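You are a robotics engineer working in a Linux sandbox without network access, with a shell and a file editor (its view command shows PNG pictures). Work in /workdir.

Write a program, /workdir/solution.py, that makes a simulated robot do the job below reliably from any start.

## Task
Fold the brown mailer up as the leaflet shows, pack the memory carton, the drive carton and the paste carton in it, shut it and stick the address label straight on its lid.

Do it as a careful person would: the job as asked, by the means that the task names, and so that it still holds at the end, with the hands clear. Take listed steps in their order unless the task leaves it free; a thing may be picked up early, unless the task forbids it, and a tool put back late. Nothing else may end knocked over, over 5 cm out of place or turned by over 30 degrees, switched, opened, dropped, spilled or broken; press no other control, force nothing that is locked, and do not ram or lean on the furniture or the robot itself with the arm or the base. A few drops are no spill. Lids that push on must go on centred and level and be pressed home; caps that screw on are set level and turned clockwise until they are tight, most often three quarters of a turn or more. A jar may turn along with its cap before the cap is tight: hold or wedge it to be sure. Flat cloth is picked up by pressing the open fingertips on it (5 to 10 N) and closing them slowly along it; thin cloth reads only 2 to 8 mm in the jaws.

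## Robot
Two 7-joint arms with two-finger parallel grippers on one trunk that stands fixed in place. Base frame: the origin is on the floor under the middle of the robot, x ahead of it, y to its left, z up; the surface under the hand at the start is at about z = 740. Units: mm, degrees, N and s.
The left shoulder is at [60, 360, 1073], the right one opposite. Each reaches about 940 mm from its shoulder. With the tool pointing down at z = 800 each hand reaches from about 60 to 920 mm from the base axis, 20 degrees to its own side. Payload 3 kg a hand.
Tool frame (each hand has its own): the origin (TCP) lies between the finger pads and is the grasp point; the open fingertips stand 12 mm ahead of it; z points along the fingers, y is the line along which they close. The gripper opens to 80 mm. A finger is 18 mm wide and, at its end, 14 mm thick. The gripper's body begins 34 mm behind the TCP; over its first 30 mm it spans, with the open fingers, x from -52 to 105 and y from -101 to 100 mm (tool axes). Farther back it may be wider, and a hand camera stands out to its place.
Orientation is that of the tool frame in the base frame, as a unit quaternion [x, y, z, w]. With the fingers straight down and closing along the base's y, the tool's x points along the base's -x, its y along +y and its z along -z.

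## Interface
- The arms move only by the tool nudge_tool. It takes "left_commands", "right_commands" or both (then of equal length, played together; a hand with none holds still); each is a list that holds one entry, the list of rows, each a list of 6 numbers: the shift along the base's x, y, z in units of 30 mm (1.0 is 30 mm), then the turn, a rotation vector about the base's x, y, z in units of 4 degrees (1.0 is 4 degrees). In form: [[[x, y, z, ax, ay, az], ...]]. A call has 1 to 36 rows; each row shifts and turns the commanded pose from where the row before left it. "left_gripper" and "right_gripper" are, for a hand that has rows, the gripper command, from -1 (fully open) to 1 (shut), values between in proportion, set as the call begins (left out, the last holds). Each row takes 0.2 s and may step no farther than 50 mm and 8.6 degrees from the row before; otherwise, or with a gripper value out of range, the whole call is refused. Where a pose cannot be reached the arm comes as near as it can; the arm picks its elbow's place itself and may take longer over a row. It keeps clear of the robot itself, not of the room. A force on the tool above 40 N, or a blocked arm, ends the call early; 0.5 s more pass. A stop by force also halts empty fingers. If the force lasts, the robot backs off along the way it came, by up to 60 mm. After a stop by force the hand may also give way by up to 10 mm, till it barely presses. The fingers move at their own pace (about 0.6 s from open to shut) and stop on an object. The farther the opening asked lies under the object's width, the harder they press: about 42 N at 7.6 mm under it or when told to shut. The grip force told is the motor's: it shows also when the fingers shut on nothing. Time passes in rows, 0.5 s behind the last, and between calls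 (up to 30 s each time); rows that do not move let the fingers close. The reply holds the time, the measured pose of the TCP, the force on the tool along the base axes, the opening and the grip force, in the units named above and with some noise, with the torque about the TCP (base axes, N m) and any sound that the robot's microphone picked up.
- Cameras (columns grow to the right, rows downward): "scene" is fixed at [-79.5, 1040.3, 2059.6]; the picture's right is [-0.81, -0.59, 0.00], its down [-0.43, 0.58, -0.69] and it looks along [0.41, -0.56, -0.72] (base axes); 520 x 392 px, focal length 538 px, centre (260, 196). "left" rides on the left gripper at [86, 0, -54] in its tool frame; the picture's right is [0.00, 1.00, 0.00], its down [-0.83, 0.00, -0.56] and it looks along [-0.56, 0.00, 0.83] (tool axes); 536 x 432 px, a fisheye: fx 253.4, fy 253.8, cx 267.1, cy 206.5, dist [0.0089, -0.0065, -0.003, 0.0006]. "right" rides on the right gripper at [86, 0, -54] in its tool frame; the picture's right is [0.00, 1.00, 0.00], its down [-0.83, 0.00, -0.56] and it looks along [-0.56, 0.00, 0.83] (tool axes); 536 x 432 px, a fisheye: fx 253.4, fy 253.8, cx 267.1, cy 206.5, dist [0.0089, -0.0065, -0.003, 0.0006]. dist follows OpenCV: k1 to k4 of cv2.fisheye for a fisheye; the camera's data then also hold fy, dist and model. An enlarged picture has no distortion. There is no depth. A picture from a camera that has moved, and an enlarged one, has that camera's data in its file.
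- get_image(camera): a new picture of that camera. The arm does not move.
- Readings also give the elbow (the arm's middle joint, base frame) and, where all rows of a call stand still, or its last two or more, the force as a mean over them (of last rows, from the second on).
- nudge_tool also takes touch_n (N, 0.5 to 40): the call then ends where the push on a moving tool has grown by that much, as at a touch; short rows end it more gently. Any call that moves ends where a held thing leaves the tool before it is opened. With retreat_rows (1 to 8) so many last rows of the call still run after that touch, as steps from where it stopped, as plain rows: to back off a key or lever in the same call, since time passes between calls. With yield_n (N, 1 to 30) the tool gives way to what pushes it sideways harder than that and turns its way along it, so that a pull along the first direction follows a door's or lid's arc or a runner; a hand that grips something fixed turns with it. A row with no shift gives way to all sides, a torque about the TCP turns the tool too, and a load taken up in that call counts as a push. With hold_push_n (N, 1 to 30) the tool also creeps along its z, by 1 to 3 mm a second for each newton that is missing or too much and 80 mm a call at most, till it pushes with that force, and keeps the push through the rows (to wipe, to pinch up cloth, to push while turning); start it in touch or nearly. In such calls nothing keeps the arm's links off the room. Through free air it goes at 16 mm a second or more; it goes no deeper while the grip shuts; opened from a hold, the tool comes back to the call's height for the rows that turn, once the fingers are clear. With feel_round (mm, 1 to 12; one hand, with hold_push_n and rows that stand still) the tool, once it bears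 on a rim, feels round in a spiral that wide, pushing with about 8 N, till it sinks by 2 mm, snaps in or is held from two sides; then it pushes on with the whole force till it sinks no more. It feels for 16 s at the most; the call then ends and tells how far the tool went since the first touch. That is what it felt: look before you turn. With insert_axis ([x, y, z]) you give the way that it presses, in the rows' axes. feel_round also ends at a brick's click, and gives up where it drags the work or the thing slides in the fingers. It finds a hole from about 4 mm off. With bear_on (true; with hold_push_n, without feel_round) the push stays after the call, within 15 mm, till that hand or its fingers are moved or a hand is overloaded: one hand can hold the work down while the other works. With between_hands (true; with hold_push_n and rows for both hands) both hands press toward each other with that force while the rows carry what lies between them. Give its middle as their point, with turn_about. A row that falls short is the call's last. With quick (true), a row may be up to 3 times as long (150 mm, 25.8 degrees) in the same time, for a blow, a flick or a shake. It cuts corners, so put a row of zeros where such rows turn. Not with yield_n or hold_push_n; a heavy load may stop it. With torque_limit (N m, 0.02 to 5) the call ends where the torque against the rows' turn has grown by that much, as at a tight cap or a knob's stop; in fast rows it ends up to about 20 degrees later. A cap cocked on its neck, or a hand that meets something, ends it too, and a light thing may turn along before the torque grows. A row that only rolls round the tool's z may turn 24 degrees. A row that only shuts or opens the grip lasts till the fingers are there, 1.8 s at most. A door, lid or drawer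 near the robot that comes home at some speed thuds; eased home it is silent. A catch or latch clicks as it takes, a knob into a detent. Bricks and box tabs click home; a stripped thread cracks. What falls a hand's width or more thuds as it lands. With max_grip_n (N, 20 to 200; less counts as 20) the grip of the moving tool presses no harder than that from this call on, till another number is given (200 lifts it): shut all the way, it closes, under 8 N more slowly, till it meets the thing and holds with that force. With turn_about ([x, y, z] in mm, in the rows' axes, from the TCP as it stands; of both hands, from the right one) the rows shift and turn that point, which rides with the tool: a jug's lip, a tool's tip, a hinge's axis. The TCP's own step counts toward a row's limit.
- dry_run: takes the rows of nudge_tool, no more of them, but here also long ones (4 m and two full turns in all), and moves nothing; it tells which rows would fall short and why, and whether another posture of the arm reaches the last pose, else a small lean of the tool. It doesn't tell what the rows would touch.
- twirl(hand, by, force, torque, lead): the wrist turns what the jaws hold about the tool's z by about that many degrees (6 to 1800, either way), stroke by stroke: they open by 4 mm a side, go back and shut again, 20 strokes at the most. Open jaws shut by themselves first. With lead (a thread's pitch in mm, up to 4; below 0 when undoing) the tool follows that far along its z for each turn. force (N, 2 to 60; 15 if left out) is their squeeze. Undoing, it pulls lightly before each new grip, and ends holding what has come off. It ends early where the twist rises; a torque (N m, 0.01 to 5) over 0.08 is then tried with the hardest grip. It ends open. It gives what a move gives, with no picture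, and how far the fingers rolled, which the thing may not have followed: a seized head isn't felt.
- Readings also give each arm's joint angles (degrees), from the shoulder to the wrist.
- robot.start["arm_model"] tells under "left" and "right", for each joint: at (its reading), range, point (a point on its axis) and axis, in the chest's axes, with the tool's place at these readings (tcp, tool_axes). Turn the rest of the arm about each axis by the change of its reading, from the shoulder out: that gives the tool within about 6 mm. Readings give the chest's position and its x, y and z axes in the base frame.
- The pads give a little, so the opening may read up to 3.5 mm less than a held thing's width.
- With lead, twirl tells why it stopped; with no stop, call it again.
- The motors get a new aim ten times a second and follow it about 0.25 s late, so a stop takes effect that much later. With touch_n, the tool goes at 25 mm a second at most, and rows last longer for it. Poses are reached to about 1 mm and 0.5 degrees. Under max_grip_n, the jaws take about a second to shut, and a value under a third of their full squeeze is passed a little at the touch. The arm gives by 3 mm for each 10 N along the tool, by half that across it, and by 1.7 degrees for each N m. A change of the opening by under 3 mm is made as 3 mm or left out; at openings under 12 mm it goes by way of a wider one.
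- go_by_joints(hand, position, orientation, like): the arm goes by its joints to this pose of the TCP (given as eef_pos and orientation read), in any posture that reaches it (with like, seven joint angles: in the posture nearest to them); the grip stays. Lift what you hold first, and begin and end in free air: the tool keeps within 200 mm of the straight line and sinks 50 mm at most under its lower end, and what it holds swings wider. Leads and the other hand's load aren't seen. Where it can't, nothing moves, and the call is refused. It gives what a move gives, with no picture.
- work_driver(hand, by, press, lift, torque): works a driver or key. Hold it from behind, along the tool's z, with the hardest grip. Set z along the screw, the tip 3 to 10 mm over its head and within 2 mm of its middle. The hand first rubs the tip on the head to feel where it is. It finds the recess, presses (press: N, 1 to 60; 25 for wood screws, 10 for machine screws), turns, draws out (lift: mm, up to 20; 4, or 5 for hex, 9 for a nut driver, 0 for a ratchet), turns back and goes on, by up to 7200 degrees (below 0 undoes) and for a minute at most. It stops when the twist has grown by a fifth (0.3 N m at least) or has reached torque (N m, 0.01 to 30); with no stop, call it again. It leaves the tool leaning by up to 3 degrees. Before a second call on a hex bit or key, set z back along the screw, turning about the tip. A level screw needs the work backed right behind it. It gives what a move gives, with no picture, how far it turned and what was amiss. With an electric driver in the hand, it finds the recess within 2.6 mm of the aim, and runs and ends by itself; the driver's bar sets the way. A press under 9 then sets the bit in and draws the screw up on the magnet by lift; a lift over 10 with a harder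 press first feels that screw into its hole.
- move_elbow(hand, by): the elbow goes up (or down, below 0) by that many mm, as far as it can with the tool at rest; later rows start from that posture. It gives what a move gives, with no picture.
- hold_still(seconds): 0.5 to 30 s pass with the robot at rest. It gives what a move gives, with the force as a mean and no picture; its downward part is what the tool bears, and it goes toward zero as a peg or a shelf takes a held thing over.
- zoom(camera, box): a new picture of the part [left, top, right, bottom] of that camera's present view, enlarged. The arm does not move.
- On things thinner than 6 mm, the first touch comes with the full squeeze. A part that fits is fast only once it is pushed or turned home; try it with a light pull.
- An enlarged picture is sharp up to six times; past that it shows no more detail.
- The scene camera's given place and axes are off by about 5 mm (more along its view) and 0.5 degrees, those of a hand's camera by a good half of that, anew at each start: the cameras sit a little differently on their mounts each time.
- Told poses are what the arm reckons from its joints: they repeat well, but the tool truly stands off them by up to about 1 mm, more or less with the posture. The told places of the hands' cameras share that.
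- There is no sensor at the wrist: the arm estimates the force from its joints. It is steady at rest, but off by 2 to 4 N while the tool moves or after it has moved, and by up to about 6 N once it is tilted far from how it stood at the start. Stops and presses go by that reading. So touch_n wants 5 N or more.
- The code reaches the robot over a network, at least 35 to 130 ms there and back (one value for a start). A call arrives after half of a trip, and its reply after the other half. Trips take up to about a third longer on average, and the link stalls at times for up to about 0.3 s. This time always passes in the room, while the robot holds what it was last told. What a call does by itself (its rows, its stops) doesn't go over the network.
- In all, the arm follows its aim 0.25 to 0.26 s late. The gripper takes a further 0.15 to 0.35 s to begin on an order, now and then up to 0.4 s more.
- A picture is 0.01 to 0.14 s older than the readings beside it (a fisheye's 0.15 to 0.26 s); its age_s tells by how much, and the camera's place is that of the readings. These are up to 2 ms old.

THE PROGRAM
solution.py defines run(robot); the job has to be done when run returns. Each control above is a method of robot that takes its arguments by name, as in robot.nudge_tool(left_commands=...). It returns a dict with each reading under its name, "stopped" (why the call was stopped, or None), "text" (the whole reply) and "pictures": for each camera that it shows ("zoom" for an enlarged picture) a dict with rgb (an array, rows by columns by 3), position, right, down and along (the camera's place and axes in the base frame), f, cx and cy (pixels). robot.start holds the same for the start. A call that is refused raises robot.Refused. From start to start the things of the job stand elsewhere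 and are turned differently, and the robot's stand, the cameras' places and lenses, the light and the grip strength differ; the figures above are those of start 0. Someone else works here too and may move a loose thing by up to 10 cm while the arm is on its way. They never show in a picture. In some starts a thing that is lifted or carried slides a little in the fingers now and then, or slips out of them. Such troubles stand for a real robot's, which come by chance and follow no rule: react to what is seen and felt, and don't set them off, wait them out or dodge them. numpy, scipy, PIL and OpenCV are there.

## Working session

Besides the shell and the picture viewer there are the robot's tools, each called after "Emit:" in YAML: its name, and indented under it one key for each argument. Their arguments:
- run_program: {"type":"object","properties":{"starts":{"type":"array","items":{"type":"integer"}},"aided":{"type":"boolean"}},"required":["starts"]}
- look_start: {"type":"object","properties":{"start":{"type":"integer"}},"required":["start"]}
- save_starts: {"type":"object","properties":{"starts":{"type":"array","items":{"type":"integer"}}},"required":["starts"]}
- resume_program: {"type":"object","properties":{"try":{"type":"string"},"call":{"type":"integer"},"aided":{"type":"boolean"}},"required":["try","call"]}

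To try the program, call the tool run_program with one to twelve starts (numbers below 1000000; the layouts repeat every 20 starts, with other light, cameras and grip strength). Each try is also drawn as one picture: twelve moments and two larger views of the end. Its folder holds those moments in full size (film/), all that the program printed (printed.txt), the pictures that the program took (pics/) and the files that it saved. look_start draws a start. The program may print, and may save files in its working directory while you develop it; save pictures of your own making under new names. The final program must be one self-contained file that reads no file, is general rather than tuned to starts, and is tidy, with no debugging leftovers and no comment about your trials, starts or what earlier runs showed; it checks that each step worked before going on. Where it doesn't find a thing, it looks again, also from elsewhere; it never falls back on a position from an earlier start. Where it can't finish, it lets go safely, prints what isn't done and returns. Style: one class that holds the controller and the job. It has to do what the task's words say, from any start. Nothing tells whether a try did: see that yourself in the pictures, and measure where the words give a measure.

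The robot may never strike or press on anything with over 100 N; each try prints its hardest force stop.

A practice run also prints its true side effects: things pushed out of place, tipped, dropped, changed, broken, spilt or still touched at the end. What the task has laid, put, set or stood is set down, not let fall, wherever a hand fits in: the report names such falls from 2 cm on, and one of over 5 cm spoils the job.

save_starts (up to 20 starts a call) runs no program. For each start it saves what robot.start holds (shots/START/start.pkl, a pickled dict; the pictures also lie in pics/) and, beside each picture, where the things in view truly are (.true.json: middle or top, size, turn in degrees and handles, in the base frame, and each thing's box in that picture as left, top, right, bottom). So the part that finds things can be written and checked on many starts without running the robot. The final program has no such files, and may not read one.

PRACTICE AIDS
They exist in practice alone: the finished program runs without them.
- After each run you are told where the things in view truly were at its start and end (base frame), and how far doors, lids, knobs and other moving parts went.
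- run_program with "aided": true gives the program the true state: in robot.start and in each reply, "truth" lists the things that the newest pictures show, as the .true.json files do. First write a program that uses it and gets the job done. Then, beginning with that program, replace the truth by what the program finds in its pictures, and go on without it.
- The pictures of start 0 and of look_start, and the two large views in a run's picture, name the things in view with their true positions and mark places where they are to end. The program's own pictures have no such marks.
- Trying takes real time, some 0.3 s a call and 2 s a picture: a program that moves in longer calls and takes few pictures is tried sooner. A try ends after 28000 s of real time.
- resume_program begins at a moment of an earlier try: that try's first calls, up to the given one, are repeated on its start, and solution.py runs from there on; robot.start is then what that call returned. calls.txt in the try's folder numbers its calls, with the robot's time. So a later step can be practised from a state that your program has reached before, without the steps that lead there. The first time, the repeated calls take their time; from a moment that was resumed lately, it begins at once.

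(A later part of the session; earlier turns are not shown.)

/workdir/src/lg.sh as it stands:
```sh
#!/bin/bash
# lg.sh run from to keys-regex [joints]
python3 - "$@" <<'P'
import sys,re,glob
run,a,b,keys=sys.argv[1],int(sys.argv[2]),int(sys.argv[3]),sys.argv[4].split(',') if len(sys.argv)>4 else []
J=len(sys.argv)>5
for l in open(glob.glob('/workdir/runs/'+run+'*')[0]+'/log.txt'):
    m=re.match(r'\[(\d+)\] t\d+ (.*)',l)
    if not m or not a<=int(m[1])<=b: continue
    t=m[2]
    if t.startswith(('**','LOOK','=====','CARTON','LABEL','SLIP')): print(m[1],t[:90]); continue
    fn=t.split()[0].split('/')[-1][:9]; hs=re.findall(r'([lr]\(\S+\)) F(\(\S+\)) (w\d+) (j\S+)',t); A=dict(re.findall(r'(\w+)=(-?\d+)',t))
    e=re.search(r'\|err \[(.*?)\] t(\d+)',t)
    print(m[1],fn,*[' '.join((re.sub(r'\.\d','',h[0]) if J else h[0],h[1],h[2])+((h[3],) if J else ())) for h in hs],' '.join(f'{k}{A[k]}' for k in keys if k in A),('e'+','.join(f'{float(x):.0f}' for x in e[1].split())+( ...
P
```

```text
truly, parts that move: brown mailer left wall top turns from 90 (shut) to 0 (open) degrees: 0 at the start, -0.5 to 89.4 on the way, 86.8 at the end; brown mailer left inner wall turns from 90 (shut) to 0 (open) degrees: 0 at the start, 0 to 135.8 on the way, 92.5 at the end; brown mailer left outer wall turns from 90 (shut) to 0 (open) degrees: -0 at the start, -2.3 to 90.5 on the way, 89.6 at the end; brown mailer left back ear turns from 90 (shut) to 0 (open) degrees: 0 at the start, -0.1 to 148.1 on the way, 89.5 at the end; brown mailer left front ear turns from 90 (shut) to 0 (open) degrees: -0 at the start, -34.1 to 153.3 on the way, 89.5 at the end; brown mailer left lid wing turns from 90 (shut) to 0 (open) degrees: 0 at the start, -0.7 to 159.8 on the way, 89.2 at the end; brown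 mailer back wall turns from 90 (shut) to 0 (open) degrees: -0 at the start, -0 to 91.1 on the way, 90.9 at the end; brown mailer front wall turns from 90 (shut) to 0 (open) degrees: 0 at the start, 0 to 150.3 on the way, 89.4 at the end
569 calls, 2 notes

start 165: the program ran to its end; ended at 967 s after 594 calls; force stops 0; side effects: none; picture: runs/082_start165/film.png
truly, at the start (base frame, mm): brown mailer middle [457.0, 1.0, 741.0], turned -67.0 degrees; memory carton middle [296.0, -202.0, 748.0], turned -76.0 degrees; brown mailer inside top [461.0, 3.0, 743.0], turned -67.0 degrees; drive carton middle [434.0, -274.0, 748.0], turned 169.0 degrees; paste carton middle [679.0, -125.0, 748.0], turned -44.0 degrees; address label middle [501.0, 359.0, 815.0], turned -75.0 degrees; label feeder middle [541.0, 370.0, 777.0], turned -75.0 degrees; brown mailer left lid wing middle [578.0, 174.0, 741.0], turned to 0.0 degrees (shut 90.0, open 0.0); brown mailer right inner wall middle [538.0, -189.0, 741.0], turned to 0.0 degrees (shut 90.0, open 0.0); brown mailer right wall top middle [524.0, -155.0, 741.0], turned to 0.0 degrees (shut 90.0, open 0.0); brown mailer right outer wall middle [509.0, -121.0, 741.0], turned to -0.0 degrees (shut 90.0, open 0.0); brown mailer right front ear middle [422.0, -144.0, 741.0], turned to -0.0 degrees (shut 90.0, open 0.0); brown mailer left back ear middle [492.0, 146.0, 741.0], turned to 0.0 degrees (shut 90.0, open 0.0); brown mailer tuck flap middle [701.0, 105.0, 741.0], turned to -0.0 degrees (shut 90.0, open 0.0); brown mailer right back ear middle [586.0, -75.0, 741.0], turned to 0.0 degrees (shut 90.0, open 0.0); brown mailer lid middle [622.0, 71.0, 741.0], turned to -0.0 degrees (shut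 90.0, open 0.0)
truly, at the end (base frame, mm): brown mailer middle [544.0, 12.0, 741.0], turned -85.0 degrees; memory carton middle [536.0, 69.0, 751.0], turned -177.0 degrees; drive carton middle [546.0, -44.0, 751.0], turned -173.0 degrees; address label middle [501.0, 365.0, 815.0], turned -77.0 degrees; label feeder middle [541.0, 374.0, 777.0], turned -77.0 degrees; blue memory module middle [572.0, 505.0, 753.0], turned -90.0 degrees; red wireless card middle [629.0, 512.0, 753.0], turned -90.0 degrees; brown mailer left lid wing middle [532.0, 98.0, 824.0], turned to 89.4 degrees (shut 90.0, open 0.0); brown mailer left wall top middle [535.0, 107.0, 810.0], turned to 87.4 degrees (shut 90.0, open 0.0); purple usb board middle [686.0, 494.0, 755.0], turned -90.0 degrees; brown mailer right lid wing middle [548.0, -76.0, 824.0], turned to 89.0 degrees (shut 90.0, open 0.0); brown mailer right wall top middle [552.0, -83.0, 810.0], turned to 87.4 degrees (shut 90.0, open 0.0); brown mailer left outer wall middle [535.0, 110.0, 776.0], turned to 89.6 degrees (shut 90.0, open 0.0); card rest middle [632.0, 552.0, 745.0], turned -90.0 degrees; brown mailer left inner wall middle [536.0, 103.0, 776.0], turned to 92.0 degrees (shut 90.0, open 0.0); blue memory module middle [572.0, 599.0, 753.0], turned -90.0 degrees
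truly, parts that move: brown mailer left lid wing turns from 90 (shut) to 0 (open) degrees: 0 at the start, -0.9 to 160.3 on the way, 89.4 at the end; brown mailer right inner wall turns from 90 (shut) to 0 (open) degrees: 0 at the start, 0 to 134.6 on the way, 92 at the end; brown mailer right wall top turns from 90 (shut) to 0 (open) degrees: 0 at the start, 0 to 90.2 on the way, 87.4 at the end; brown mailer right outer wall turns from 90 (shut) to 0 (open) degrees: -0 at the start, -0 to 90.5 on the way, 89.6 at the end; brown mailer right front ear turns from 90 (shut) to 0 (open) degrees: -0 at the start, -40.1 to 154.4 on the way, 89.5 at the end; brown mailer left back ear turns from 90 (shut) to 0 (open) degrees: 0 at the start, -0.1 to 148.5 on the way, 89.5 at the end; brown mailer tuck flap turns from 90 (shut) to 0 (open) degrees: -0 at the start, -0.2 to 94.1 on the way, 49.3 at the end; brown mailer right back ear turns from 90 (shut) to 0 (open) degrees: 0 at the start, -0.1 to 149.8 on the way, 89.5 at the end
594 calls, 6 notes

start 166: the program ran to its end; ended at 945 s after 572 calls; force stops 0; side effects: none; picture: runs/082_start166/film.png
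truly, at the start (base frame, mm): brown mailer middle [476.0, -10.0, 741.0], turned -68.0 degrees; memory carton middle [767.0, -293.0, 748.0], turned 95.0 degrees; brown mailer inside top [480.0, -9.0, 743.0], turned -68.0 degrees; drive carton middle [445.0, -287.0, 748.0], turned 15.0 degrees; paste carton middle [672.0, -198.0, 748.0], turned 24.0 degrees; address label middle [718.0, 268.0, 815.0], turned -119.0 degrees; label feeder middle [754.0, 248.0, 777.0], turned -119.0 degrees; brown mailer right front ear middle [438.0, -155.0, 741.0], turned to -0.0 degrees (shut 90.0, open 0.0); brown mailer left lid wing middle [601.0, 160.0, 741.0], turned to 0.0 degrees (shut 90.0, open 0.0); brown mailer right inner wall middle [553.0, -202.0, 741.0], turned to 0.0 degrees (shut 90.0, open 0.0); brown mailer right wall top middle [539.0, -168.0, 741.0], turned to 0.0 degrees (shut 90.0, open 0.0); brown mailer right outer wall middle [525.0, -133.0, 741.0], turned to -0.0 degrees (shut 90.0, open 0.0); brown mailer tuck flap middle [722.0, 88.0, 741.0], turned to -0.0 degrees (shut 90.0, open 0.0); brown mailer lid middle [643.0, 56.0, 741.0], turned to -0.0 degrees (shut 90.0, open 0.0); brown mailer left back ear middle [515.0, 134.0, 741.0], turned to 0.0 degrees (shut 90.0, open 0.0); brown mailer front wall middle [392.0, -44.0, 741.0], turned to 0.0 degrees (shut 90.0, open 0.0)
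truly, at the end (base frame, mm): brown mailer middle [495.0, 10.0, 741.0], turned -85.0 degrees; address label middle [496.0, -9.0, 810.0], turned -85.0 degrees; brown mailer lid middle [495.0, 10.0, 807.0], turned to 91.5 degrees (shut 90.0, open 0.0); brown mailer left wall top middle [487.0, 105.0, 810.0], turned to 88.2 degrees (shut 90.0, open 0.0); brown mailer right wall top middle [503.0, -85.0, 810.0], turned to 87.4 degrees (shut 90.0, open 0.0); brown mailer front wall middle [438.0, 5.0, 775.0], turned to 89.4 degrees (shut 90.0, open 0.0); brown mailer tuck flap middle [441.0, 6.0, 774.0], turned to 88.1 degrees (shut 90.0, open 0.0); brown mailer left outer wall middle [486.0, 108.0, 776.0], turned to 89.6 degrees (shut 90.0, open 0.0); brown mailer right lid wing middle [503.0, -77.0, 782.0], turned to 89.3 degrees (shut 90.0, open 0.0); brown mailer left lid wing middle [489.0, 97.0, 782.0], turned to 89.7 degrees (shut 90.0, open 0.0); brown mailer left inner wall middle [487.0, 101.0, 776.0], turned to 91.2 degrees (shut 90.0, open 0.0); brown mailer right inner wall middle [502.0, -81.0, 776.0], turned to 92.0 degrees (shut 90.0, open 0.0); brown mailer right outer wall middle [503.0, -88.0, 776.0], turned to 89.6 degrees (shut 90.0, open 0.0); brown mailer back wall middle [550.0, 15.0, 776.0], turned to 90.9 degrees (shut 90.0, open 0.0); label feeder middle [754.0, 248.0, 777.0], turned -119.0 degrees; blue memory module middle [672.0, 455.0, 753.0], turned -90.0 degrees
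truly, parts that move: brown mailer right front ear turns from 90 (shut) to 0 (open) degrees: -0 at the start, -40.7 to 153.8 on the way, 89.5 at the end; brown mailer left lid wing turns from 90 (shut) to 0 (open) degrees: 0 at the start, 0 to 160.4 on the way, 89.7 at the end; brown mailer right inner wall turns from 90 (shut) to 0 (open) degrees: 0 at the start, -0.1 to 136.7 on the way, 92 at the end; brown mailer right wall top turns from 90 (shut) to 0 (open) degrees: 0 at the start, -0.1 to 90.5 on the way, 87.4 at the end; brown mailer right outer wall turns from 90 (shut) to 0 (open) degrees: -0 at the start, -0 to 90.5 on the way, 89.6 at the end; brown mailer tuck flap turns from 90 (shut) to 0 (open) degrees: -0 at the start, -0.2 to 129.1 on the way, 88.1 at the end; brown mailer lid turns from 90 (shut) to 0 (open) degrees: -0 at the start, -2.5 to 91.5 on the way, 91.5 at the end; brown mailer left back ear turns from 90 (shut) to 0 (open) degrees: 0 at the start, 0 to 150 on the way, 89.5 at the end
572 calls, 6 notes

start 167: the program ran to its end; ended at 875 s after 557 calls; force stops 0; side effects: none; picture: runs/082_start167/film.png
truly, at the start (base frame, mm): brown mailer middle [535.0, 128.0, 741.0], turned -87.0 degrees; memory carton middle [494.0, -183.0, 748.0], turned -119.0 degrees; brown mailer inside top [539.0, 128.0, 743.0], turned -87.0 degrees; drive carton middle [813.0, -50.0, 748.0], turned -76.0 degrees; paste carton middle [672.0, -112.0, 748.0], turned -36.0 degrees; address label middle [766.0, 372.0, 815.0], turned -107.0 degrees; brown mailer left back ear middle [618.0, 252.0, 741.0], turned to 0.0 degrees (shut 90.0, open 0.0); brown mailer left lid wing middle [708.0, 249.0, 741.0], turned to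 0.0 degrees (shut 90.0, open 0.0); brown mailer left outer wall middle [528.0, 260.0, 741.0], turned to -0.0 degrees (shut 90.0, open 0.0); brown mailer left wall top middle [526.0, 297.0, 741.0], turned to 0.0 degrees (shut 90.0, open 0.0); brown mailer left inner wall middle [524.0, 334.0, 741.0], turned to 0.0 degrees (shut 90.0, open 0.0); label feeder middle [804.0, 360.0, 777.0], turned -107.0 degrees; brown mailer back wall middle [625.0, 132.0, 741.0], turned to -0.0 degrees (shut 90.0, open 0.0); brown mailer lid middle [714.0, 137.0, 741.0], turned to -0.0 degrees (shut 90.0, open 0.0); brown mailer right inner wall middle [545.0, -79.0, 741.0], turned to 0.0 degrees (shut 90.0, open 0.0); brown mailer right wall top middle [543.0, -42.0, 741.0], turned to 0.0 degrees (shut 90.0, open 0.0)
truly, at the end (base frame, mm): brown mailer middle [486.0, 10.0, 741.0], turned -85.0 degrees; address label middle [487.0, -10.0, 809.0], turned -85.0 degrees; brown mailer lid middle [486.0, 10.0, 807.0], turned to 91.5 degrees (shut 90.0, open 0.0); brown mailer left wall top middle [478.0, 105.0, 810.0], turned to 87.2 degrees (shut 90.0, open 0.0); brown mailer right wall top middle [494.0, -85.0, 810.0], turned to 85.1 degrees (shut 90.0, open 0.0); brown mailer left outer wall middle [478.0, 108.0, 776.0], turned to 89.6 degrees (shut 90.0, open 0.0); brown mailer left lid wing middle [480.0, 97.0, 782.0], turned to 90.6 degrees (shut 90.0, open 0.0); brown mailer front wall middle [429.0, 5.0, 775.0], turned to 89.4 degrees (shut 90.0, open 0.0); brown mailer left inner wall middle [478.0, 101.0, 776.0], turned to 92.1 degrees (shut 90.0, open 0.0); brown mailer tuck flap middle [432.0, 6.0, 774.0], turned to 88.1 degrees (shut 90.0, open 0.0); brown mailer right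 lid wing middle [495.0, -77.0, 782.0], turned to 89.1 degrees (shut 90.0, open 0.0); brown mailer right inner wall middle [493.0, -81.0, 777.0], turned to 94.3 degrees (shut 90.0, open 0.0); brown mailer right outer wall middle [494.0, -88.0, 776.0], turned to 89.6 degrees (shut 90.0, open 0.0); brown mailer back wall middle [542.0, 15.0, 776.0], turned to 90.9 degrees (shut 90.0, open 0.0)
truly, parts that move: brown mailer left back ear turns from 90 (shut) to 0 (open) degrees: 0 at the start, 0 to 149.3 on the way, 89.5 at the end; brown mailer left lid wing turns from 90 (shut) to 0 (open) degrees: 0 at the start, 0 to 162.5 on the way, 90.6 at the end; brown mailer left outer wall turns from 90 (shut) to 0 (open) degrees: -0 at the start, -3.6 to 90.4 on the way, 89.6 at the end; brown mailer left wall top turns from 90 (shut) to 0 (open) degrees: 0 at the start, -0.6 to 89.4 on the way, 87.2 at the end; brown mailer left inner wall turns from 90 (shut) to 0 (open) degrees: 0 at the start, 0 to 134.4 on the way, 92.1 at the end; brown mailer back wall turns from 90 (shut) to 0 (open) degrees: -0 at the start, -0 to 91.1 on the way, 90.9 at the end; brown mailer lid turns from 90 (shut) to 0 (open) degrees: -0 at the start, -4.1 to 91.5 on the way, 91.5 at the end; brown mailer right inner wall turns from 90 (shut) to 0 (open) degrees: 0 at the start, -0.1 to 134.8 on the way, 94.3 at the end
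557 calls, 2 notes

start 168: the program ran to its end; ended at 706 s after 432 calls; force stops 0; side effects: none; picture: runs/082_start168/film.png
truly, at the start (base frame, mm): brown mailer middle [343.0, -110.0, 741.0], turned -91.0 degrees; memory carton middle [429.0, -339.0, 748.0], turned -124.0 degrees; brown mailer inside top [347.0, -110.0, 743.0], turned -91.0 degrees; drive carton middle [545.0, -325.0, 748.0], turned -30.0 degrees; paste carton middle [668.0, -336.0, 748.0], turned -167.0 degrees; address label middle [511.0, 262.0, 815.0], turned -87.0 degrees; brown mailer left lid wing middle [524.0, 0.0, 741.0], turned to 0.0 degrees (shut 90.0, open 0.0); brown mailer left back ear middle [434.0, 9.0, 741.0], turned to 0.0 degrees (shut 90.0, open 0.0); brown mailer right inner wall middle [340.0, -316.0, 741.0], turned to 0.0 degrees (shut 90.0, open 0.0); brown mailer right wall top middle [340.0, -279.0, 741.0], turned to 0.0 degrees (shut 90.0, open 0.0); brown mailer right back ear middle [430.0, -231.0, 741.0], turned to 0.0 degrees (shut 90.0, open 0.0); brown mailer right outer wall middle [341.0, -242.0, 741.0], turned to -0.0 degrees (shut 90.0, open 0.0); brown mailer left wall top middle [345.0, 60.0, 741.0], turned to 0.0 degrees (shut 90.0, open 0.0); brown mailer left outer wall middle [345.0, 23.0, 741.0], turned to -0.0 degrees (shut 90.0, open 0.0); brown mailer left inner wall middle [346.0, 97.0, 741.0], turned to 0.0 degrees (shut 90.0, open 0.0); brown mailer lid middle [522.0, -112.0, 741.0], turned to -0.0 degrees (shut 90.0, open 0.0)
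truly, at the end (base frame, mm): brown mailer middle [403.0, -106.0, 741.0], turned -83.0 degrees; memory carton middle [681.0, -250.0, 748.0], turned -91.0 degrees; brown mailer inside top [407.0, -105.0, 743.0], turned -83.0 degrees; drive carton middle [540.0, -359.0, 748.0], turned -30.0 degrees; paste carton middle [668.0, -336.0, 748.0], turned -167.0 degrees; address label middle [511.0, 262.0, 815.0], turned -87.0 degrees; brown mailer right lid wing middle [475.0, -210.0, 864.0], turned to -6.1 degrees (shut 90.0, open 0.0); label feeder middle [552.0, 264.0, 777.0], turned -87.0 degrees; brown mailer tuck flap middle [458.0, -99.0, 950.0], turned to 0.0 degrees (shut 90.0, open 0.0); blue memory module middle [572.0, 405.0, 753.0], turned -90.0 degrees; red wireless card middle [629.0, 412.0, 753.0], turned -90.0 degrees; brown mailer right wall top middle [414.0, -200.0, 810.0], turned to 87.5 degrees (shut 90.0, open 0.0); blue memory module middle [572.0, 499.0, 753.0], turned -90.0 degrees; brown mailer lid middle [459.0, -99.0, 864.0], turned to 1.1 degrees (shut 90.0, open 0.0); purple usb board middle [686.0, 394.0, 755.0], turned -90.0 degrees; card rest middle [632.0, 452.0, 745.0], turned -90.0 degrees
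truly, parts that move: brown mailer left lid wing turns from 90 (shut) to 0 (open) degrees: 0 at the start, -1.6 to 0.6 on the way, -0.1 at the end; brown mailer left back ear turns from 90 (shut) to 0 (open) degrees: 0 at the start, -0.1 to 150.1 on the way, 89.5 at the end; brown mailer right inner wall turns from 90 (shut) to 0 (open) degrees: 0 at the start, 0 to 138.2 on the way, 91.9 at the end; brown mailer right wall top turns from 90 (shut) to 0 (open) degrees: 0 at the start, -0.1 to 89.6 on the way, 87.5 at the end; brown mailer right back ear turns from 90 (shut) to 0 (open) degrees: 0 at the start, -0.1 to 148.7 on the way, 89.5 at the end; brown mailer right outer wall turns from 90 (shut) to 0 (open) degrees: -0 at the start, -0 to 90.5 on the way, 89.6 at the end; brown mailer left wall top turns from 90 (shut) to 0 (open) degrees: 0 at the start, -0.5 to 88.9 on the way, 87.1 at the end; brown mailer left outer wall turns from 90 (shut) to 0 (open) degrees: -0 at the start, -2.6 to 90.5 on the way, 89.6 at the end
432 calls, 10 notes

start 169: the program ran to its end; ended at 913 s after 582 calls; force stops 0; side effects: none; picture: runs/082_start169/film.png
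truly, at the start (base frame, mm): brown mailer middle [430.0, 127.0, 741.0], turned -62.0 degrees; memory carton middle [373.0, -178.0, 748.0], turned -18.0 degrees; brown mailer inside top [434.0, 129.0, 743.0], turned -62.0 degrees; drive carton middle [498.0, -169.0, 748.0], turned 161.0 degrees; paste carton middle [661.0, -81.0, 748.0], turned -126.0 degrees; address label middle [578.0, 374.0, 815.0], turned -55.0 degrees; label feeder middle [611.0, 398.0, 777.0], turned -55.0 degrees; brown mailer left lid wing middle [535.0, 311.0, 741.0], turned to 0.0 degrees (shut 90.0, open 0.0); brown mailer tuck flap middle [663.0, 253.0, 741.0], turned to -0.0 degrees (shut 90.0, open 0.0); brown mailer lid middle [588.0, 212.0, 741.0], turned to -0.0 degrees (shut 90.0, open 0.0); brown mailer left back ear middle [452.0, 275.0, 741.0], turned to 0.0 degrees (shut 90.0, open 0.0); brown mailer back wall middle [510.0, 170.0, 741.0], turned to -0.0 degrees (shut 90.0, open 0.0); brown mailer right lid wing middle [641.0, 113.0, 741.0], turned to 0.0 degrees (shut 90.0, open 0.0); brown mailer right back ear middle [565.0, 64.0, 741.0], turned to 0.0 degrees (shut 90.0, open 0.0); brown mailer left outer wall middle [367.0, 244.0, 741.0], turned to -0.0 degrees (shut 90.0, open 0.0); brown mailer right inner wall middle [528.0, -55.0, 741.0], turned to 0.0 degrees (shut 90.0, open 0.0)
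truly, at the end (base frame, mm): brown mailer middle [492.0, 10.0, 741.0], turned -84.0 degrees; address label middle [494.0, -10.0, 809.0], turned -85.0 degrees; brown mailer lid middle [493.0, 10.0, 807.0], turned to 91.5 degrees (shut 90.0, open 0.0); brown mailer left wall top middle [483.0, 105.0, 810.0], turned to 86.9 degrees (shut 90.0, open 0.0); brown mailer right wall top middle [502.0, -85.0, 810.0], turned to 85.3 degrees (shut 90.0, open 0.0); brown mailer front wall middle [436.0, 4.0, 775.0], turned to 89.4 degrees (shut 90.0, open 0.0); brown mailer tuck flap middle [439.0, 5.0, 774.0], turned to 88.1 degrees (shut 90.0, open 0.0); brown mailer left outer wall middle [483.0, 108.0, 776.0], turned to 89.6 degrees (shut 90.0, open 0.0); brown mailer right lid wing middle [502.0, -77.0, 782.0], turned to 89.1 degrees (shut 90.0, open 0.0); brown mailer left lid wing middle [486.0, 97.0, 782.0], turned to 89.1 degrees (shut 90.0, open 0.0); brown mailer left inner wall middle [483.0, 101.0, 776.0], turned to 92.4 degrees (shut 90.0, open 0.0); brown mailer right inner wall middle [501.0, -81.0, 777.0], turned to 94.0 degrees (shut 90.0, open 0.0); brown mailer right outer wall middle [502.0, -88.0, 776.0], turned to 89.6 degrees (shut 90.0, open 0.0); brown mailer back wall middle [548.0, 15.0, 776.0], turned to 90.9 degrees (shut 90.0, open 0.0); label feeder middle [611.0, 398.0, 777.0], turned -55.0 degrees; leaflet middle [851.0, 8.0, 873.0], turned -90.0 degrees
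truly, parts that move: brown mailer left lid wing turns from 90 (shut) to 0 (open) degrees: 0 at the start, -0.7 to 158.8 on the way, 89.1 at the end; brown mailer tuck flap turns from 90 (shut) to 0 (open) degrees: -0 at the start, -0.4 to 126.4 on the way, 88.1 at the end; brown mailer lid turns from 90 (shut) to 0 (open) degrees: -0 at the start, -2.6 to 91.5 on the way, 91.5 at the end; brown mailer left back ear turns from 90 (shut) to 0 (open) degrees: 0 at the start, 0 to 148.8 on the way, 89.5 at the end; brown mailer back wall turns from 90 (shut) to 0 (open) degrees: -0 at the start, -0 to 91.1 on the way, 90.9 at the end; brown mailer right lid wing turns from 90 (shut) to 0 (open) degrees: 0 at the start, -30.6 to 158.3 on the way, 89.1 at the end; brown mailer right back ear turns from 90 (shut) to 0 (open) degrees: 0 at the start, 0 to 148.2 on the way, 89.5 at the end; brown mailer left outer wall turns from 90 (shut) to 0 (open) degrees: -0 at the start, -3.1 to 90.5 on the way, 89.6 at the end
582 calls, 3 notes

start 173: the program ran to its end; ended at 878 s after 558 calls; force stops 1, the hardest at 46 N; side effects: none; picture: runs/082_start173/film.png
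truly, at the start (base frame, mm): brown mailer middle [568.0, -68.0, 741.0], turned 40.0 degrees; memory carton middle [489.0, -288.0, 748.0], turned 101.0 degrees; brown mailer inside top [565.0, -65.0, 743.0], turned 40.0 degrees; drive carton middle [744.0, -249.0, 748.0], turned 70.0 degrees; paste carton middle [611.0, -288.0, 748.0], turned 154.0 degrees; address label middle [672.0, 257.0, 815.0], turned -122.0 degrees; label feeder middle [707.0, 235.0, 777.0], turned -122.0 degrees; brown mailer right lid wing middle [539.0, 141.0, 741.0], turned to 0.0 degrees (shut 90.0, open 0.0); brown mailer right back ear middle [603.0, 77.0, 741.0], turned to 0.0 degrees (shut 90.0, open 0.0); brown mailer right inner wall middle [726.0, 64.0, 741.0], turned to 0.0 degrees (shut 90.0, open 0.0); brown mailer right wall top middle [698.0, 41.0, 741.0], turned to 0.0 degrees (shut 90.0, open 0.0); brown mailer right outer wall middle [670.0, 17.0, 741.0], turned to -0.0 degrees (shut 90.0, open 0.0); brown mailer lid middle [453.0, 69.0, 741.0], turned to -0.0 degrees (shut 90.0, open 0.0); brown mailer back wall middle [510.0, 1.0, 741.0], turned to -0.0 degrees (shut 90.0, open 0.0); brown mailer left front ear middle [533.0, -214.0, 741.0], turned to -0.0 degrees (shut 90.0, open 0.0); brown mailer tuck flap middle [398.0, 134.0, 741.0], turned to -0.0 degrees (shut 90.0, open 0.0)
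truly, at the end (base frame, mm): address label middle [488.0, -12.0, 809.0], turned -85.0 degrees; brown mailer lid middle [490.0, 8.0, 807.0], turned to 91.5 degrees (shut 90.0, open 0.0); brown mailer left wall top middle [481.0, 103.0, 810.0], turned to 85.8 degrees (shut 90.0, open 0.0); brown mailer right wall top middle [497.0, -86.0, 810.0], turned to 86.3 degrees (shut 90.0, open 0.0); brown mailer left outer wall middle [481.0, 107.0, 776.0], turned to 89.6 degrees (shut 90.0, open 0.0); brown mailer left lid wing middle [483.0, 95.0, 782.0], turned to 89.6 degrees (shut 90.0, open 0.0); brown mailer front wall middle [432.0, 4.0, 775.0], turned to 89.4 degrees (shut 90.0, open 0.0); brown mailer left inner wall middle [481.0, 99.0, 777.0], turned to 93.6 degrees (shut 90.0, open 0.0); brown mailer right lid wing middle [498.0, -79.0, 782.0], turned to 89.1 degrees (shut 90.0, open 0.0); brown mailer right inner wall middle [497.0, -83.0, 776.0], turned to 93.1 degrees (shut 90.0, open 0.0); brown mailer right outer wall middle [497.0, -90.0, 776.0], turned to 89.6 degrees (shut 90.0, open 0.0); brown mailer back wall middle [545.0, 13.0, 776.0], turned to 90.9 degrees (shut 90.0, open 0.0); label feeder middle [707.0, 235.0, 777.0], turned -122.0 degrees; blue memory module middle [622.0, 455.0, 753.0], turned -90.0 degrees; red wireless card middle [679.0, 462.0, 753.0], turned -90.0 degrees
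truly, parts that move: brown mailer right lid wing turns from 90 (shut) to 0 (open) degrees: 0 at the start, -30.1 to 157.9 on the way, 89.1 at the end; brown mailer right back ear turns from 90 (shut) to 0 (open) degrees: 0 at the start, -0.1 to 150.1 on the way, 89.5 at the end; brown mailer right inner wall turns from 90 (shut) to 0 (open) degrees: 0 at the start, -0.1 to 136.9 on the way, 93.1 at the end; brown mailer right wall top turns from 90 (shut) to 0 (open) degrees: 0 at the start, -0.1 to 92 on the way, 86.3 at the end; brown mailer right outer wall turns from 90 (shut) to 0 (open) degrees: -0 at the start, -0 to 90.5 on the way, 89.6 at the end; brown mailer lid turns from 90 (shut) to 0 (open) degrees: -0 at the start, -2.1 to 91.5 on the way, 91.5 at the end; brown mailer back wall turns from 90 (shut) to 0 (open) degrees: -0 at the start, -0 to 91.1 on the way, 90.9 at the end; brown mailer left front ear turns from 90 (shut) to 0 (open) degrees: -0 at the start, -44.4 to 153.4 on the way, 89.5 at the end
558 calls, 3 notes

start 174: the program ran to its end; ended at 910 s after 585 calls; force stops 0; side effects: none; picture: runs/082_start174/film.png
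truly, at the start (base frame, mm): brown mailer middle [451.0, 35.0, 741.0], turned -82.0 degrees; memory carton middle [798.0, -246.0, 748.0], turned 85.0 degrees; brown mailer inside top [455.0, 36.0, 743.0], turned -82.0 degrees; drive carton middle [484.0, -247.0, 748.0], turned 158.0 degrees; paste carton middle [646.0, -228.0, 748.0], turned -40.0 degrees; address label middle [600.0, 312.0, 815.0], turned -72.0 degrees; brown mailer left back ear middle [522.0, 167.0, 741.0], turned to 0.0 degrees (shut 90.0, open 0.0); brown mailer left outer wall middle [432.0, 166.0, 741.0], turned to -0.0 degrees (shut 90.0, open 0.0); brown mailer left wall top middle [427.0, 203.0, 741.0], turned to 0.0 degrees (shut 90.0, open 0.0); brown mailer left lid wing middle [613.0, 172.0, 741.0], turned to 0.0 degrees (shut 90.0, open 0.0); brown mailer left inner wall middle [422.0, 240.0, 741.0], turned to 0.0 degrees (shut 90.0, open 0.0); brown mailer back wall middle [541.0, 48.0, 741.0], turned to -0.0 degrees (shut 90.0, open 0.0); label feeder middle [639.0, 325.0, 777.0], turned -72.0 degrees; brown mailer lid middle [629.0, 61.0, 741.0], turned to -0.0 degrees (shut 90.0, open 0.0); brown mailer left front ear middle [346.0, 141.0, 741.0], turned to -0.0 degrees (shut 90.0, open 0.0); brown mailer front wall middle [362.0, 22.0, 741.0], turned to -0.0 degrees (shut 90.0, open 0.0)
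truly, at the end (base frame, mm): brown mailer middle [564.0, -9.0, 741.0], turned -80.0 degrees; memory carton middle [552.0, 44.0, 751.0], turned 10.0 degrees; paste carton middle [561.0, -10.0, 751.0], turned -171.0 degrees; address label middle [600.0, 312.0, 815.0], turned -72.0 degrees; label feeder middle [639.0, 325.0, 777.0], turned -72.0 degrees; brown mailer right lid wing middle [576.0, -96.0, 823.0], turned to 88.8 degrees (shut 90.0, open 0.0); brown mailer right wall top middle [581.0, -103.0, 810.0], turned to 86.9 degrees (shut 90.0, open 0.0); blue memory module middle [672.0, 505.0, 753.0], turned -90.0 degrees; brown mailer left lid wing middle [545.0, 77.0, 823.0], turned to 88.4 degrees (shut 90.0, open 0.0); brown mailer left wall top middle [547.0, 85.0, 810.0], turned to 87.0 degrees (shut 90.0, open 0.0); brown mailer right outer wall middle [582.0, -106.0, 776.0], turned to 89.6 degrees (shut 90.0, open 0.0); brown mailer right inner wall middle [580.0, -99.0, 776.0], turned to 92.5 degrees (shut 90.0, open 0.0); red wireless card middle [729.0, 512.0, 753.0], turned -90.0 degrees; brown mailer left outer wall middle [547.0, 88.0, 776.0], turned to 89.6 degrees (shut 90.0, open 0.0); brown mailer tuck flap middle [504.0, -20.0, 872.0], turned to 47.0 degrees (shut 90.0, open 0.0); brown mailer left inner wall middle [548.0, 81.0, 776.0], turned to 92.4 degrees (shut 90.0, open 0.0)
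truly, parts that move: brown mailer left back ear turns from 90 (shut) to 0 (open) degrees: 0 at the start, 0 to 148.7 on the way, 89.5 at the end; brown mailer left outer wall turns from 90 (shut) to 0 (open) degrees: -0 at the start, -1.2 to 90.4 on the way, 89.6 at the end; brown mailer left wall top turns from 90 (shut) to 0 (open) degrees: 0 at the start, -0.6 to 90.8 on the way, 87 at the end; brown mailer left lid wing turns from 90 (shut) to 0 (open) degrees: 0 at the start, -1.5 to 157.3 on the way, 88.4 at the end; brown mailer left inner wall turns from 90 (shut) to 0 (open) degrees: 0 at the start, 0 to 137.9 on the way, 92.4 at the end; brown mailer back wall turns from 90 (shut) to 0 (open) degrees: -0 at the start, -0 to 91.1 on the way, 91.1 at the end; brown mailer lid turns from 90 (shut) to 0 (open) degrees: -0 at the start, -2.9 to 86 on the way, 50.9 at the end; brown mailer left front ear turns from 90 (shut) to 0 (open) degrees: -0 at the start, -14.4 to 153.8 on the way, 89.5 at the end
585 calls, 6 notes

start 177: the program ran to its end; ended at 973 s after 590 calls; force stops 0; side effects: none; picture: runs/082_start177/film.png
truly, at the start (base frame, mm): brown mailer middle [495.0, -39.0, 741.0], turned -78.0 degrees; memory carton middle [369.0, -293.0, 748.0], turned -95.0 degrees; brown mailer inside top [499.0, -38.0, 743.0], turned -78.0 degrees; drive carton middle [475.0, -337.0, 748.0], turned -151.0 degrees; paste carton middle [663.0, -260.0, 748.0], turned 66.0 degrees; address label middle [676.0, 228.0, 815.0], turned -126.0 degrees; brown mailer left back ear middle [557.0, 97.0, 741.0], turned to 0.0 degrees (shut 90.0, open 0.0); brown mailer left outer wall middle [468.0, 91.0, 741.0], turned to -0.0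 degrees (shut 90.0, open 0.0); brown mailer left wall top middle [460.0, 128.0, 741.0], turned to 0.0 degrees (shut 90.0, open 0.0); brown mailer left inner wall middle [452.0, 164.0, 741.0], turned to 0.0 degrees (shut 90.0, open 0.0); brown mailer left lid wing middle [647.0, 108.0, 741.0], turned to 0.0 degrees (shut 90.0, open 0.0); brown mailer back wall middle [584.0, -20.0, 741.0], turned to -0.0 degrees (shut 90.0, open 0.0); brown mailer left front ear middle [383.0, 60.0, 741.0], turned to -0.0 degrees (shut 90.0, open 0.0); label feeder middle [709.0, 204.0, 777.0], turned -126.0 degrees; brown mailer lid middle [671.0, -1.0, 741.0], turned to -0.0 degrees (shut 90.0, open 0.0); brown mailer right inner wall middle [538.0, -241.0, 741.0], turned to 0.0 degrees (shut 90.0, open 0.0)
truly, at the end (base frame, mm): address label middle [491.0, -29.0, 809.0], turned -85.0 degrees; brown mailer lid middle [494.0, -10.0, 807.0], turned to 91.5 degrees (shut 90.0, open 0.0); brown mailer left wall top middle [485.0, 85.0, 810.0], turned to 86.9 degrees (shut 90.0, open 0.0); brown mailer right wall top middle [502.0, -105.0, 810.0], turned to 85.8 degrees (shut 90.0, open 0.0); brown mailer left outer wall middle [484.0, 88.0, 776.0], turned to 89.6 degrees (shut 90.0, open 0.0); brown mailer front wall middle [437.0, -15.0, 775.0], turned to 89.3 degrees (shut 90.0, open 0.0); brown mailer tuck flap middle [440.0, -15.0, 774.0], turned to 88.1 degrees (shut 90.0, open 0.0); brown mailer left lid wing middle [487.0, 77.0, 782.0], turned to 89.1 degrees (shut 90.0, open 0.0); brown mailer left inner wall middle [485.0, 81.0, 776.0], turned to 92.5 degrees (shut 90.0, open 0.0); brown mailer right lid wing middle [503.0, -97.0, 782.0], turned to 89.2 degrees (shut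 90.0, open 0.0); brown mailer right inner wall middle [502.0, -101.0, 777.0], turned to 93.5 degrees (shut 90.0, open 0.0); brown mailer right outer wall middle [502.0, -108.0, 776.0], turned to 89.6 degrees (shut 90.0, open 0.0); brown mailer back wall middle [549.0, -5.0, 776.0], turned to 90.9 degrees (shut 90.0, open 0.0); label feeder middle [709.0, 204.0, 777.0], turned -127.0 degrees; blue memory module middle [622.0, 405.0, 753.0], turned -90.0 degrees; red wireless card middle [679.0, 412.0, 753.0], turned -90.0 degrees
truly, parts that move: brown mailer left back ear turns from 90 (shut) to 0 (open) degrees: 0 at the start, -0.1 to 147.9 on the way, 89.5 at the end; brown mailer left outer wall turns from 90 (shut) to 0 (open) degrees: -0 at the start, -2 to 90.5 on the way, 89.6 at the end; brown mailer left wall top turns from 90 (shut) to 0 (open) degrees: 0 at the start, -0.5 to 90.3 on the way, 86.9 at the end; brown mailer left inner wall turns from 90 (shut) to 0 (open) degrees: 0 at the start, -0.1 to 137.7 on the way, 92.5 at the end; brown mailer left lid wing turns from 90 (shut) to 0 (open) degrees: 0 at the start, -1 to 157.7 on the way, 89.1 at the end; brown mailer back wall turns from 90 (shut) to 0 (open) degrees: -0 at the start, -0 to 91.1 on the way, 90.9 at the end; brown mailer left front ear turns from 90 (shut) to 0 (open) degrees: -0 at the start, -15 to 154.3 on the way, 89.5 at the end; brown mailer lid turns from 90 (shut) to 0 (open) degrees: -0 at the start, -2.4 to 91.5 on the way, 91.5 at the end
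590 calls, 4 notes

start 178: the program ran to its end; ended at 949 s after 604 calls; force stops 1, the hardest at 40 N; side effects: none; picture: runs/082_start178/film.png
truly, at the start (base frame, mm): brown mailer middle [388.0, 241.0, 741.0], turned -88.0 degrees; memory carton middle [350.0, -108.0, 748.0], turned 171.0 degrees; brown mailer inside top [392.0, 242.0, 743.0], turned -88.0 degrees; drive carton middle [519.0, -49.0, 748.0], turned -63.0 degrees; paste carton middle [612.0, -5.0, 748.0], turned -55.0 degrees; address label middle [630.0, 455.0, 815.0], turned -110.0 degrees; label feeder middle [668.0, 441.0, 777.0], turned -110.0 degrees; brown mailer left lid wing middle [563.0, 360.0, 741.0], turned to 0.0 degrees (shut 90.0, open 0.0); brown mailer left back ear middle [473.0, 364.0, 741.0], turned to 0.0 degrees (shut 90.0, open 0.0); brown mailer left wall top middle [382.0, 411.0, 741.0], turned to 0.0 degrees (shut 90.0, open 0.0); brown mailer left inner wall middle [381.0, 448.0, 741.0], turned to 0.0 degrees (shut 90.0, open 0.0); brown mailer left outer wall middle [383.0, 374.0, 741.0], turned to -0.0 degrees (shut 90.0, open 0.0); blue memory module middle [572.0, 605.0, 753.0], turned -90.0 degrees; brown mailer right inner wall middle [395.0, 35.0, 741.0], turned to 0.0 degrees (shut 90.0, open 0.0); brown mailer lid middle [567.0, 247.0, 741.0], turned to -0.0 degrees (shut 90.0, open 0.0); brown mailer right wall top middle [393.0, 72.0, 741.0], turned to 0.0 degrees (shut 90.0, open 0.0)
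truly, at the end (base frame, mm): brown mailer middle [476.0, 10.0, 741.0], turned -88.0 degrees; address label middle [479.0, -8.0, 809.0], turned -90.0 degrees; brown mailer lid middle [477.0, 10.0, 807.0], turned to 91.5 degrees (shut 90.0, open 0.0); brown mailer right wall top middle [480.0, -85.0, 810.0], turned to 84.9 degrees (shut 90.0, open 0.0); brown mailer left wall top middle [472.0, 105.0, 810.0], turned to 87.3 degrees (shut 90.0, open 0.0); brown mailer front wall middle [419.0, 8.0, 775.0], turned to 89.3 degrees (shut 90.0, open 0.0); brown mailer tuck flap middle [422.0, 8.0, 774.0], turned to 88.1 degrees (shut 90.0, open 0.0); brown mailer right lid wing middle [481.0, -77.0, 782.0], turned to 89.3 degrees (shut 90.0, open 0.0); brown mailer left outer wall middle [472.0, 108.0, 776.0], turned to 89.6 degrees (shut 90.0, open 0.0); brown mailer left lid wing middle [474.0, 97.0, 782.0], turned to 89.1 degrees (shut 90.0, open 0.0); brown mailer left inner wall middle [472.0, 101.0, 776.0], turned to 92.1 degrees (shut 90.0, open 0.0); brown mailer right inner wall middle [480.0, -81.0, 777.0], turned to 94.4 degrees (shut 90.0, open 0.0); brown mailer right outer wall middle [480.0, -88.0, 776.0], turned to 89.6 degrees (shut 90.0, open 0.0); brown mailer back wall middle [532.0, 12.0, 776.0], turned to 90.9 degrees (shut 90.0, open 0.0); label feeder middle [668.0, 441.0, 777.0], turned -110.0 degrees; leaflet middle [829.0, 82.0, 873.0], turned -103.0 degrees
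truly, parts that move: brown mailer left lid wing turns from 90 (shut) to 0 (open) degrees: 0 at the start, -1.5 to 158 on the way, 89.1 at the end; brown mailer left back ear turns from 90 (shut) to 0 (open) degrees: 0 at the start, -0.1 to 149.7 on the way, 89.5 at the end; brown mailer left wall top turns from 90 (shut) to 0 (open) degrees: 0 at the start, -0.5 to 89.4 on the way, 87.3 at the end; brown mailer left inner wall turns from 90 (shut) to 0 (open) degrees: 0 at the start, 0 to 136.1 on the way, 92.1 at the end; brown mailer left outer wall turns from 90 (shut) to 0 (open) degrees: -0 at the start, -2.4 to 90.4 on the way, 89.6 at the end; brown mailer right inner wall turns from 90 (shut) to 0 (open) degrees: 0 at the start, 0 to 136.4 on the way, 94.4 at the end; brown mailer lid turns from 90 (shut) to 0 (open) degrees: -0 at the start, -2.3 to 91.5 on the way, 91.5 at the end; brown mailer right wall top turns from 90 (shut) to 0 (open) degrees: 0 at the start, -0.1 to 88.7 on the way, 84.9 at the end
604 calls, 5 notes
```

```bash
cd /workdir; for d in runs/082*; do echo "== ${d: -3}"; grep -E '\] t[0-9]+ \*\*' $d/log.txt | sed 's/\] t[0-9]* \*\*/]/' | cut -c1-72 | head -9; done
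```

```text
== 160
[342] JUMP memory carton [53.  4.  0.]
[343] JUMP memory carton [19.  1.  0.]
[344] FAIL pack the memory carton the memory carton is not in the jaws
[506] JUMP brown mailer [21.  1.  0.]
[525] JUMP brown mailer [15. -5.  0.]
[533] FAIL shut the lid the lid is not shut
[551] JUMP brown mailer [32.  0. -1.]
[564] JUMP brown mailer [16. -4.  0.]
[572] FAIL shut the lid the lid is not shut
== 162
[351] JUMP drive carton [-50. -32.   0.]
[353] FAIL pack the drive carton the drive carton is not in the jaws
[521] FAIL shut the lid the lid is not shut
[554] JUMP address label [ 5. -3. 35.]
[555] JUMP address label [-13.   7.  69.]
== 163
[533] JUMP address label [ 7. -4. 36.]
[534] JUMP address label [-12.   7.  68.]
== 165
[508] JUMP brown mailer [16.  1.  0.]
[526] FAIL shut the lid the tuck flap is not in the box
[544] JUMP brown mailer [24.  0.  0.]
[556] FAIL shut the lid the tuck flap is not in the box
[574] JUMP brown mailer [24.  0.  0.]
[586] FAIL shut the lid the tuck flap is not in the box
== 166
[331] JUMP memory carton [ 57. -11.   0.]
[333] JUMP memory carton [-32.  -3.   0.]
[333] FAIL pack the memory carton the memory carton is not in the jaws
[535] JUMP address label [ 4. -3. 17.]
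[536] JUMP address label [11. -6. 27.]
[537] JUMP address label [-12.   7.  69.]
== 167
[521] JUMP address label [ 7. -2. 39.]
[522] JUMP address label [-14.   5.  69.]
== 168
[373] SHORT logged/pack right hand out of reach, approached as far as th
[373] FAIL pack the memory carton the right arm falls short
[402] SHORT pack/in_box right hand out of reach, approached as far as th
[402] FAIL pack the memory carton the right arm falls short
[406] SHORT recover/let_go right hand out of reach, approached as far as
[409] SHORT let_go/rest right hand out of reach, approached as far as th
[424] SHORT pack/in_box right hand out of reach, approached as far as th
[424] FAIL pack the memory carton the right arm falls short
[428] SHORT _run_code/let_go right hand out of reach, approached as far 
== 169
[545] JUMP address label [12.  7. 11.]
[546] JUMP address label [ 1.  2. 33.]
[547] JUMP address label [-10.  -7.  70.]
== 173
[247] STOP fold_wall row 4 (left hand): the force on the tool passed its
[522] JUMP address label [ 7. -4. 40.]
[523] JUMP address label [-12.   7.  69.]
== 174
[499] JUMP brown mailer [16.  2.  0.]
[517] FAIL shut the lid the tuck flap is not in the box
[535] JUMP brown mailer [25.  2.  0.]
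[547] FAIL shut the lid the tuck flap is not in the box
[565] JUMP brown mailer [25.  2.  0.]
[577] FAIL shut the lid the tuck flap is not in the box
== 177
[367] SHORT logged/pack right hand out of reach, approached as far as th
[367] FAIL pack the drive carton the right arm falls short
[554] JUMP address label [ 7. -5. 39.]
[555] JUMP address label [-11.   8.  69.]
== 178
[332] STOP push row 4 (right hand): the force on the tool passed its lim
[481] PLACE [ 7.8 -0.7  3.5]
[567] JUMP address label [13. -5.  7.]
[568] JUMP address label [ 6. -1. 35.]
[569] JUMP address label [-13.   4.  69.]
```

```bash
cd /workdir; src/lg.sh 082_start174 492 517 L,TF,e | cut -c1-100; echo; src/lg.sh 082_start166 498 517 L,TF,e | cut -c1-100
```

```text
492 hop l(57.0,13.5,282.6) (0,-1,0) w63  e-1,-1,0 
493 hop l(56.7,13.4,247.2) (1,0,1) w63  e-1,-1,0 
494 fork_lid r(49.7,-147.1,241.7) (0,-2,3) w40  e-1,-1,0 
495 fork_lid r(51.1,-80.1,223.9) (1,-1,4) w40  e-1,-1,0 
496 grip r(51.1,-80.1,224.0) (1,-1,3) w3 L2 e-0,-1,0 
497 fork_lid r(56.4,-79.5,224.1) (0,-0,4) w3  e-0,-1,0 
498 push r(56.9,-79.6,224.1) (1,0,18) w3  e-0,-1,0 
499 ** JUMP brown mailer [16.  2.  0.]
499 push r(12.9,-79.5,185.9) (-2,-1,12) w3 L8 TF72 e-16,-3,0 
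500 fork_lid l(51.2,14.3,177.1) (8,-2,3) w64 L8 TF72 e-15,-3,-1 
501 push l(51.8,14.7,168.2) (7,-0,5) w64 L7 TF72 e-15,-3,-1 
502 grip r(12.3,-80.0,182.5) (1,-2,2) w12 L10 TF66 e-15,-2,-1 
503 fork_lid r(-18.1,-155.1,186.5) (2,2,2) w12 L10 TF65 e-15,-2,-1 
504 fork_lid l(45.9,13.2,152.7) (2,-3,9) w66 L15 TF86 e-15,-2,-1 
505 fork_lid r(-18.5,-265.7,185.9) (2,-1,3) w12 L15 TF88 e-14,-2,-1 
506 rest r(0.3,-317.3,301.4) (3,1,1) w12 L14 TF91 e-12,-3,-1 
507 swing r(9.2,-342.6,309.7) (-0,-1,4) w12 L15 TF91 e-12,-3,-1 
508 tuck_in r(0.4,-230.4,170.6) (1,-2,4) w80 L14 TF91 e-12,-3,-1 
509 tuck_in l(-5.1,13.0,125.1) (0,-2,3) w64 L53 TF73 e-15,-3,0 
510 tuck_in l(0.6,13.8,123.7) (-3,-2,4) w55 L55 TF82 e-21,-4,0 
511 tuck_in l(-14.9,13.9,98.2) (1,-1,2) w54 L73 TF62 e-29,-6,0 
512 tuck_in l(-19.9,13.7,93.9) (1,-4,3) w60 L77 TF52 e-28,-5,0 
513 tuck_in l(-30.6,14.1,91.7) (1,-2,1) w80 L79 TF52 e-26,-6,0 
514 tuck_in l(-30.5,13.8,86.6) (1,-2,7) w80 L86 TF48 e-26,-6,0 
515 tuck_in l(-31.4,14.7,123.8) (-0,-3,-0) w80 L58 TF47 e-20,-6,-1 
517 LOOK ('right',) [0.92, 0.95] moved 21.7 err [ 0.7  0.1 -0.8] lid 63/58
517 ** FAIL shut the lid the tuck flap is not in the box

498 push r(13.5,-79.5,186.7) (-0,1,13) w2 L5 TF78 e-0,-3,0 t3 
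499 fork_lid l(48.3,15.0,175.3) (7,0,-0) w64 TF80 e-0,-3,0 
500 push l(48.2,14.9,167.9) (4,1,9) w65 TF81 e-0,-3,-0 
501 grip r(12.6,-79.8,185.9) (-0,1,1) w13 L2 TF81 e-0,-3,-0 
501 HELD   
502 grip r(13.4,-79.7,182.1) (-0,2,1) w13 L2 TF81 e-0,-3,-0 
503 fork_lid r(-16.6,-155.0,185.4) (-1,2,1) w13 L2 TF80 e-0,-3,-0 
504 fork_lid l(47.4,14.2,150.3) (-1,2,5) w64 L2 TF107 e-0,-3,-0 
505 fork_lid r(-17.4,-265.1,185.7) (-1,2,0) w13 L3 TF108 e-1,-2,-0 
506 rest r(0.4,-335.7,300.4) (-1,2,1) w13 L3 TF108 e-1,-3,0 
507 swing r(9.1,-370.7,309.6) (0,0,1) w13 L3 TF108 e-1,-3,0 
508 tuck_in r(0.3,-230.5,170.2) (-1,2,2) w80 L3 TF108 e-1,-3,0 
509 tuck_in l(-1.8,13.4,125.2) (1,-1,3) w64 L37 TF112 e2,-2,0 
510 tuck_in l(0.8,14.4,121.9) (-2,-1,4) w54 L35 TF129 e6,-2,0 
511 tuck_in l(-13.3,14.0,99.9) (3,-0,7) w54 L57 TF129 e5,-2,-0 
512 tuck_in l(-18.7,14.4,96.1) (1,-0,9) w60 L63 TF121 e6,-2,-0 
513 tuck_in l(-29.2,13.5,93.0) (4,-1,5) w80 L67 TF105 e9,-1,-0 
514 tuck_in l(-30.8,13.5,85.0) (1,-2,4) w80 L86 TF93 e9,-1,-0 
515 tuck_in l(-30.3,14.2,122.4) (2,-1,-2) w80 L74 TF102 e9,-1,-0 
517 LOOK ('right',) [0.96, 0.97] moved 8.4 err [ 0.5 -1.6 -0.4] lid 75/74
```

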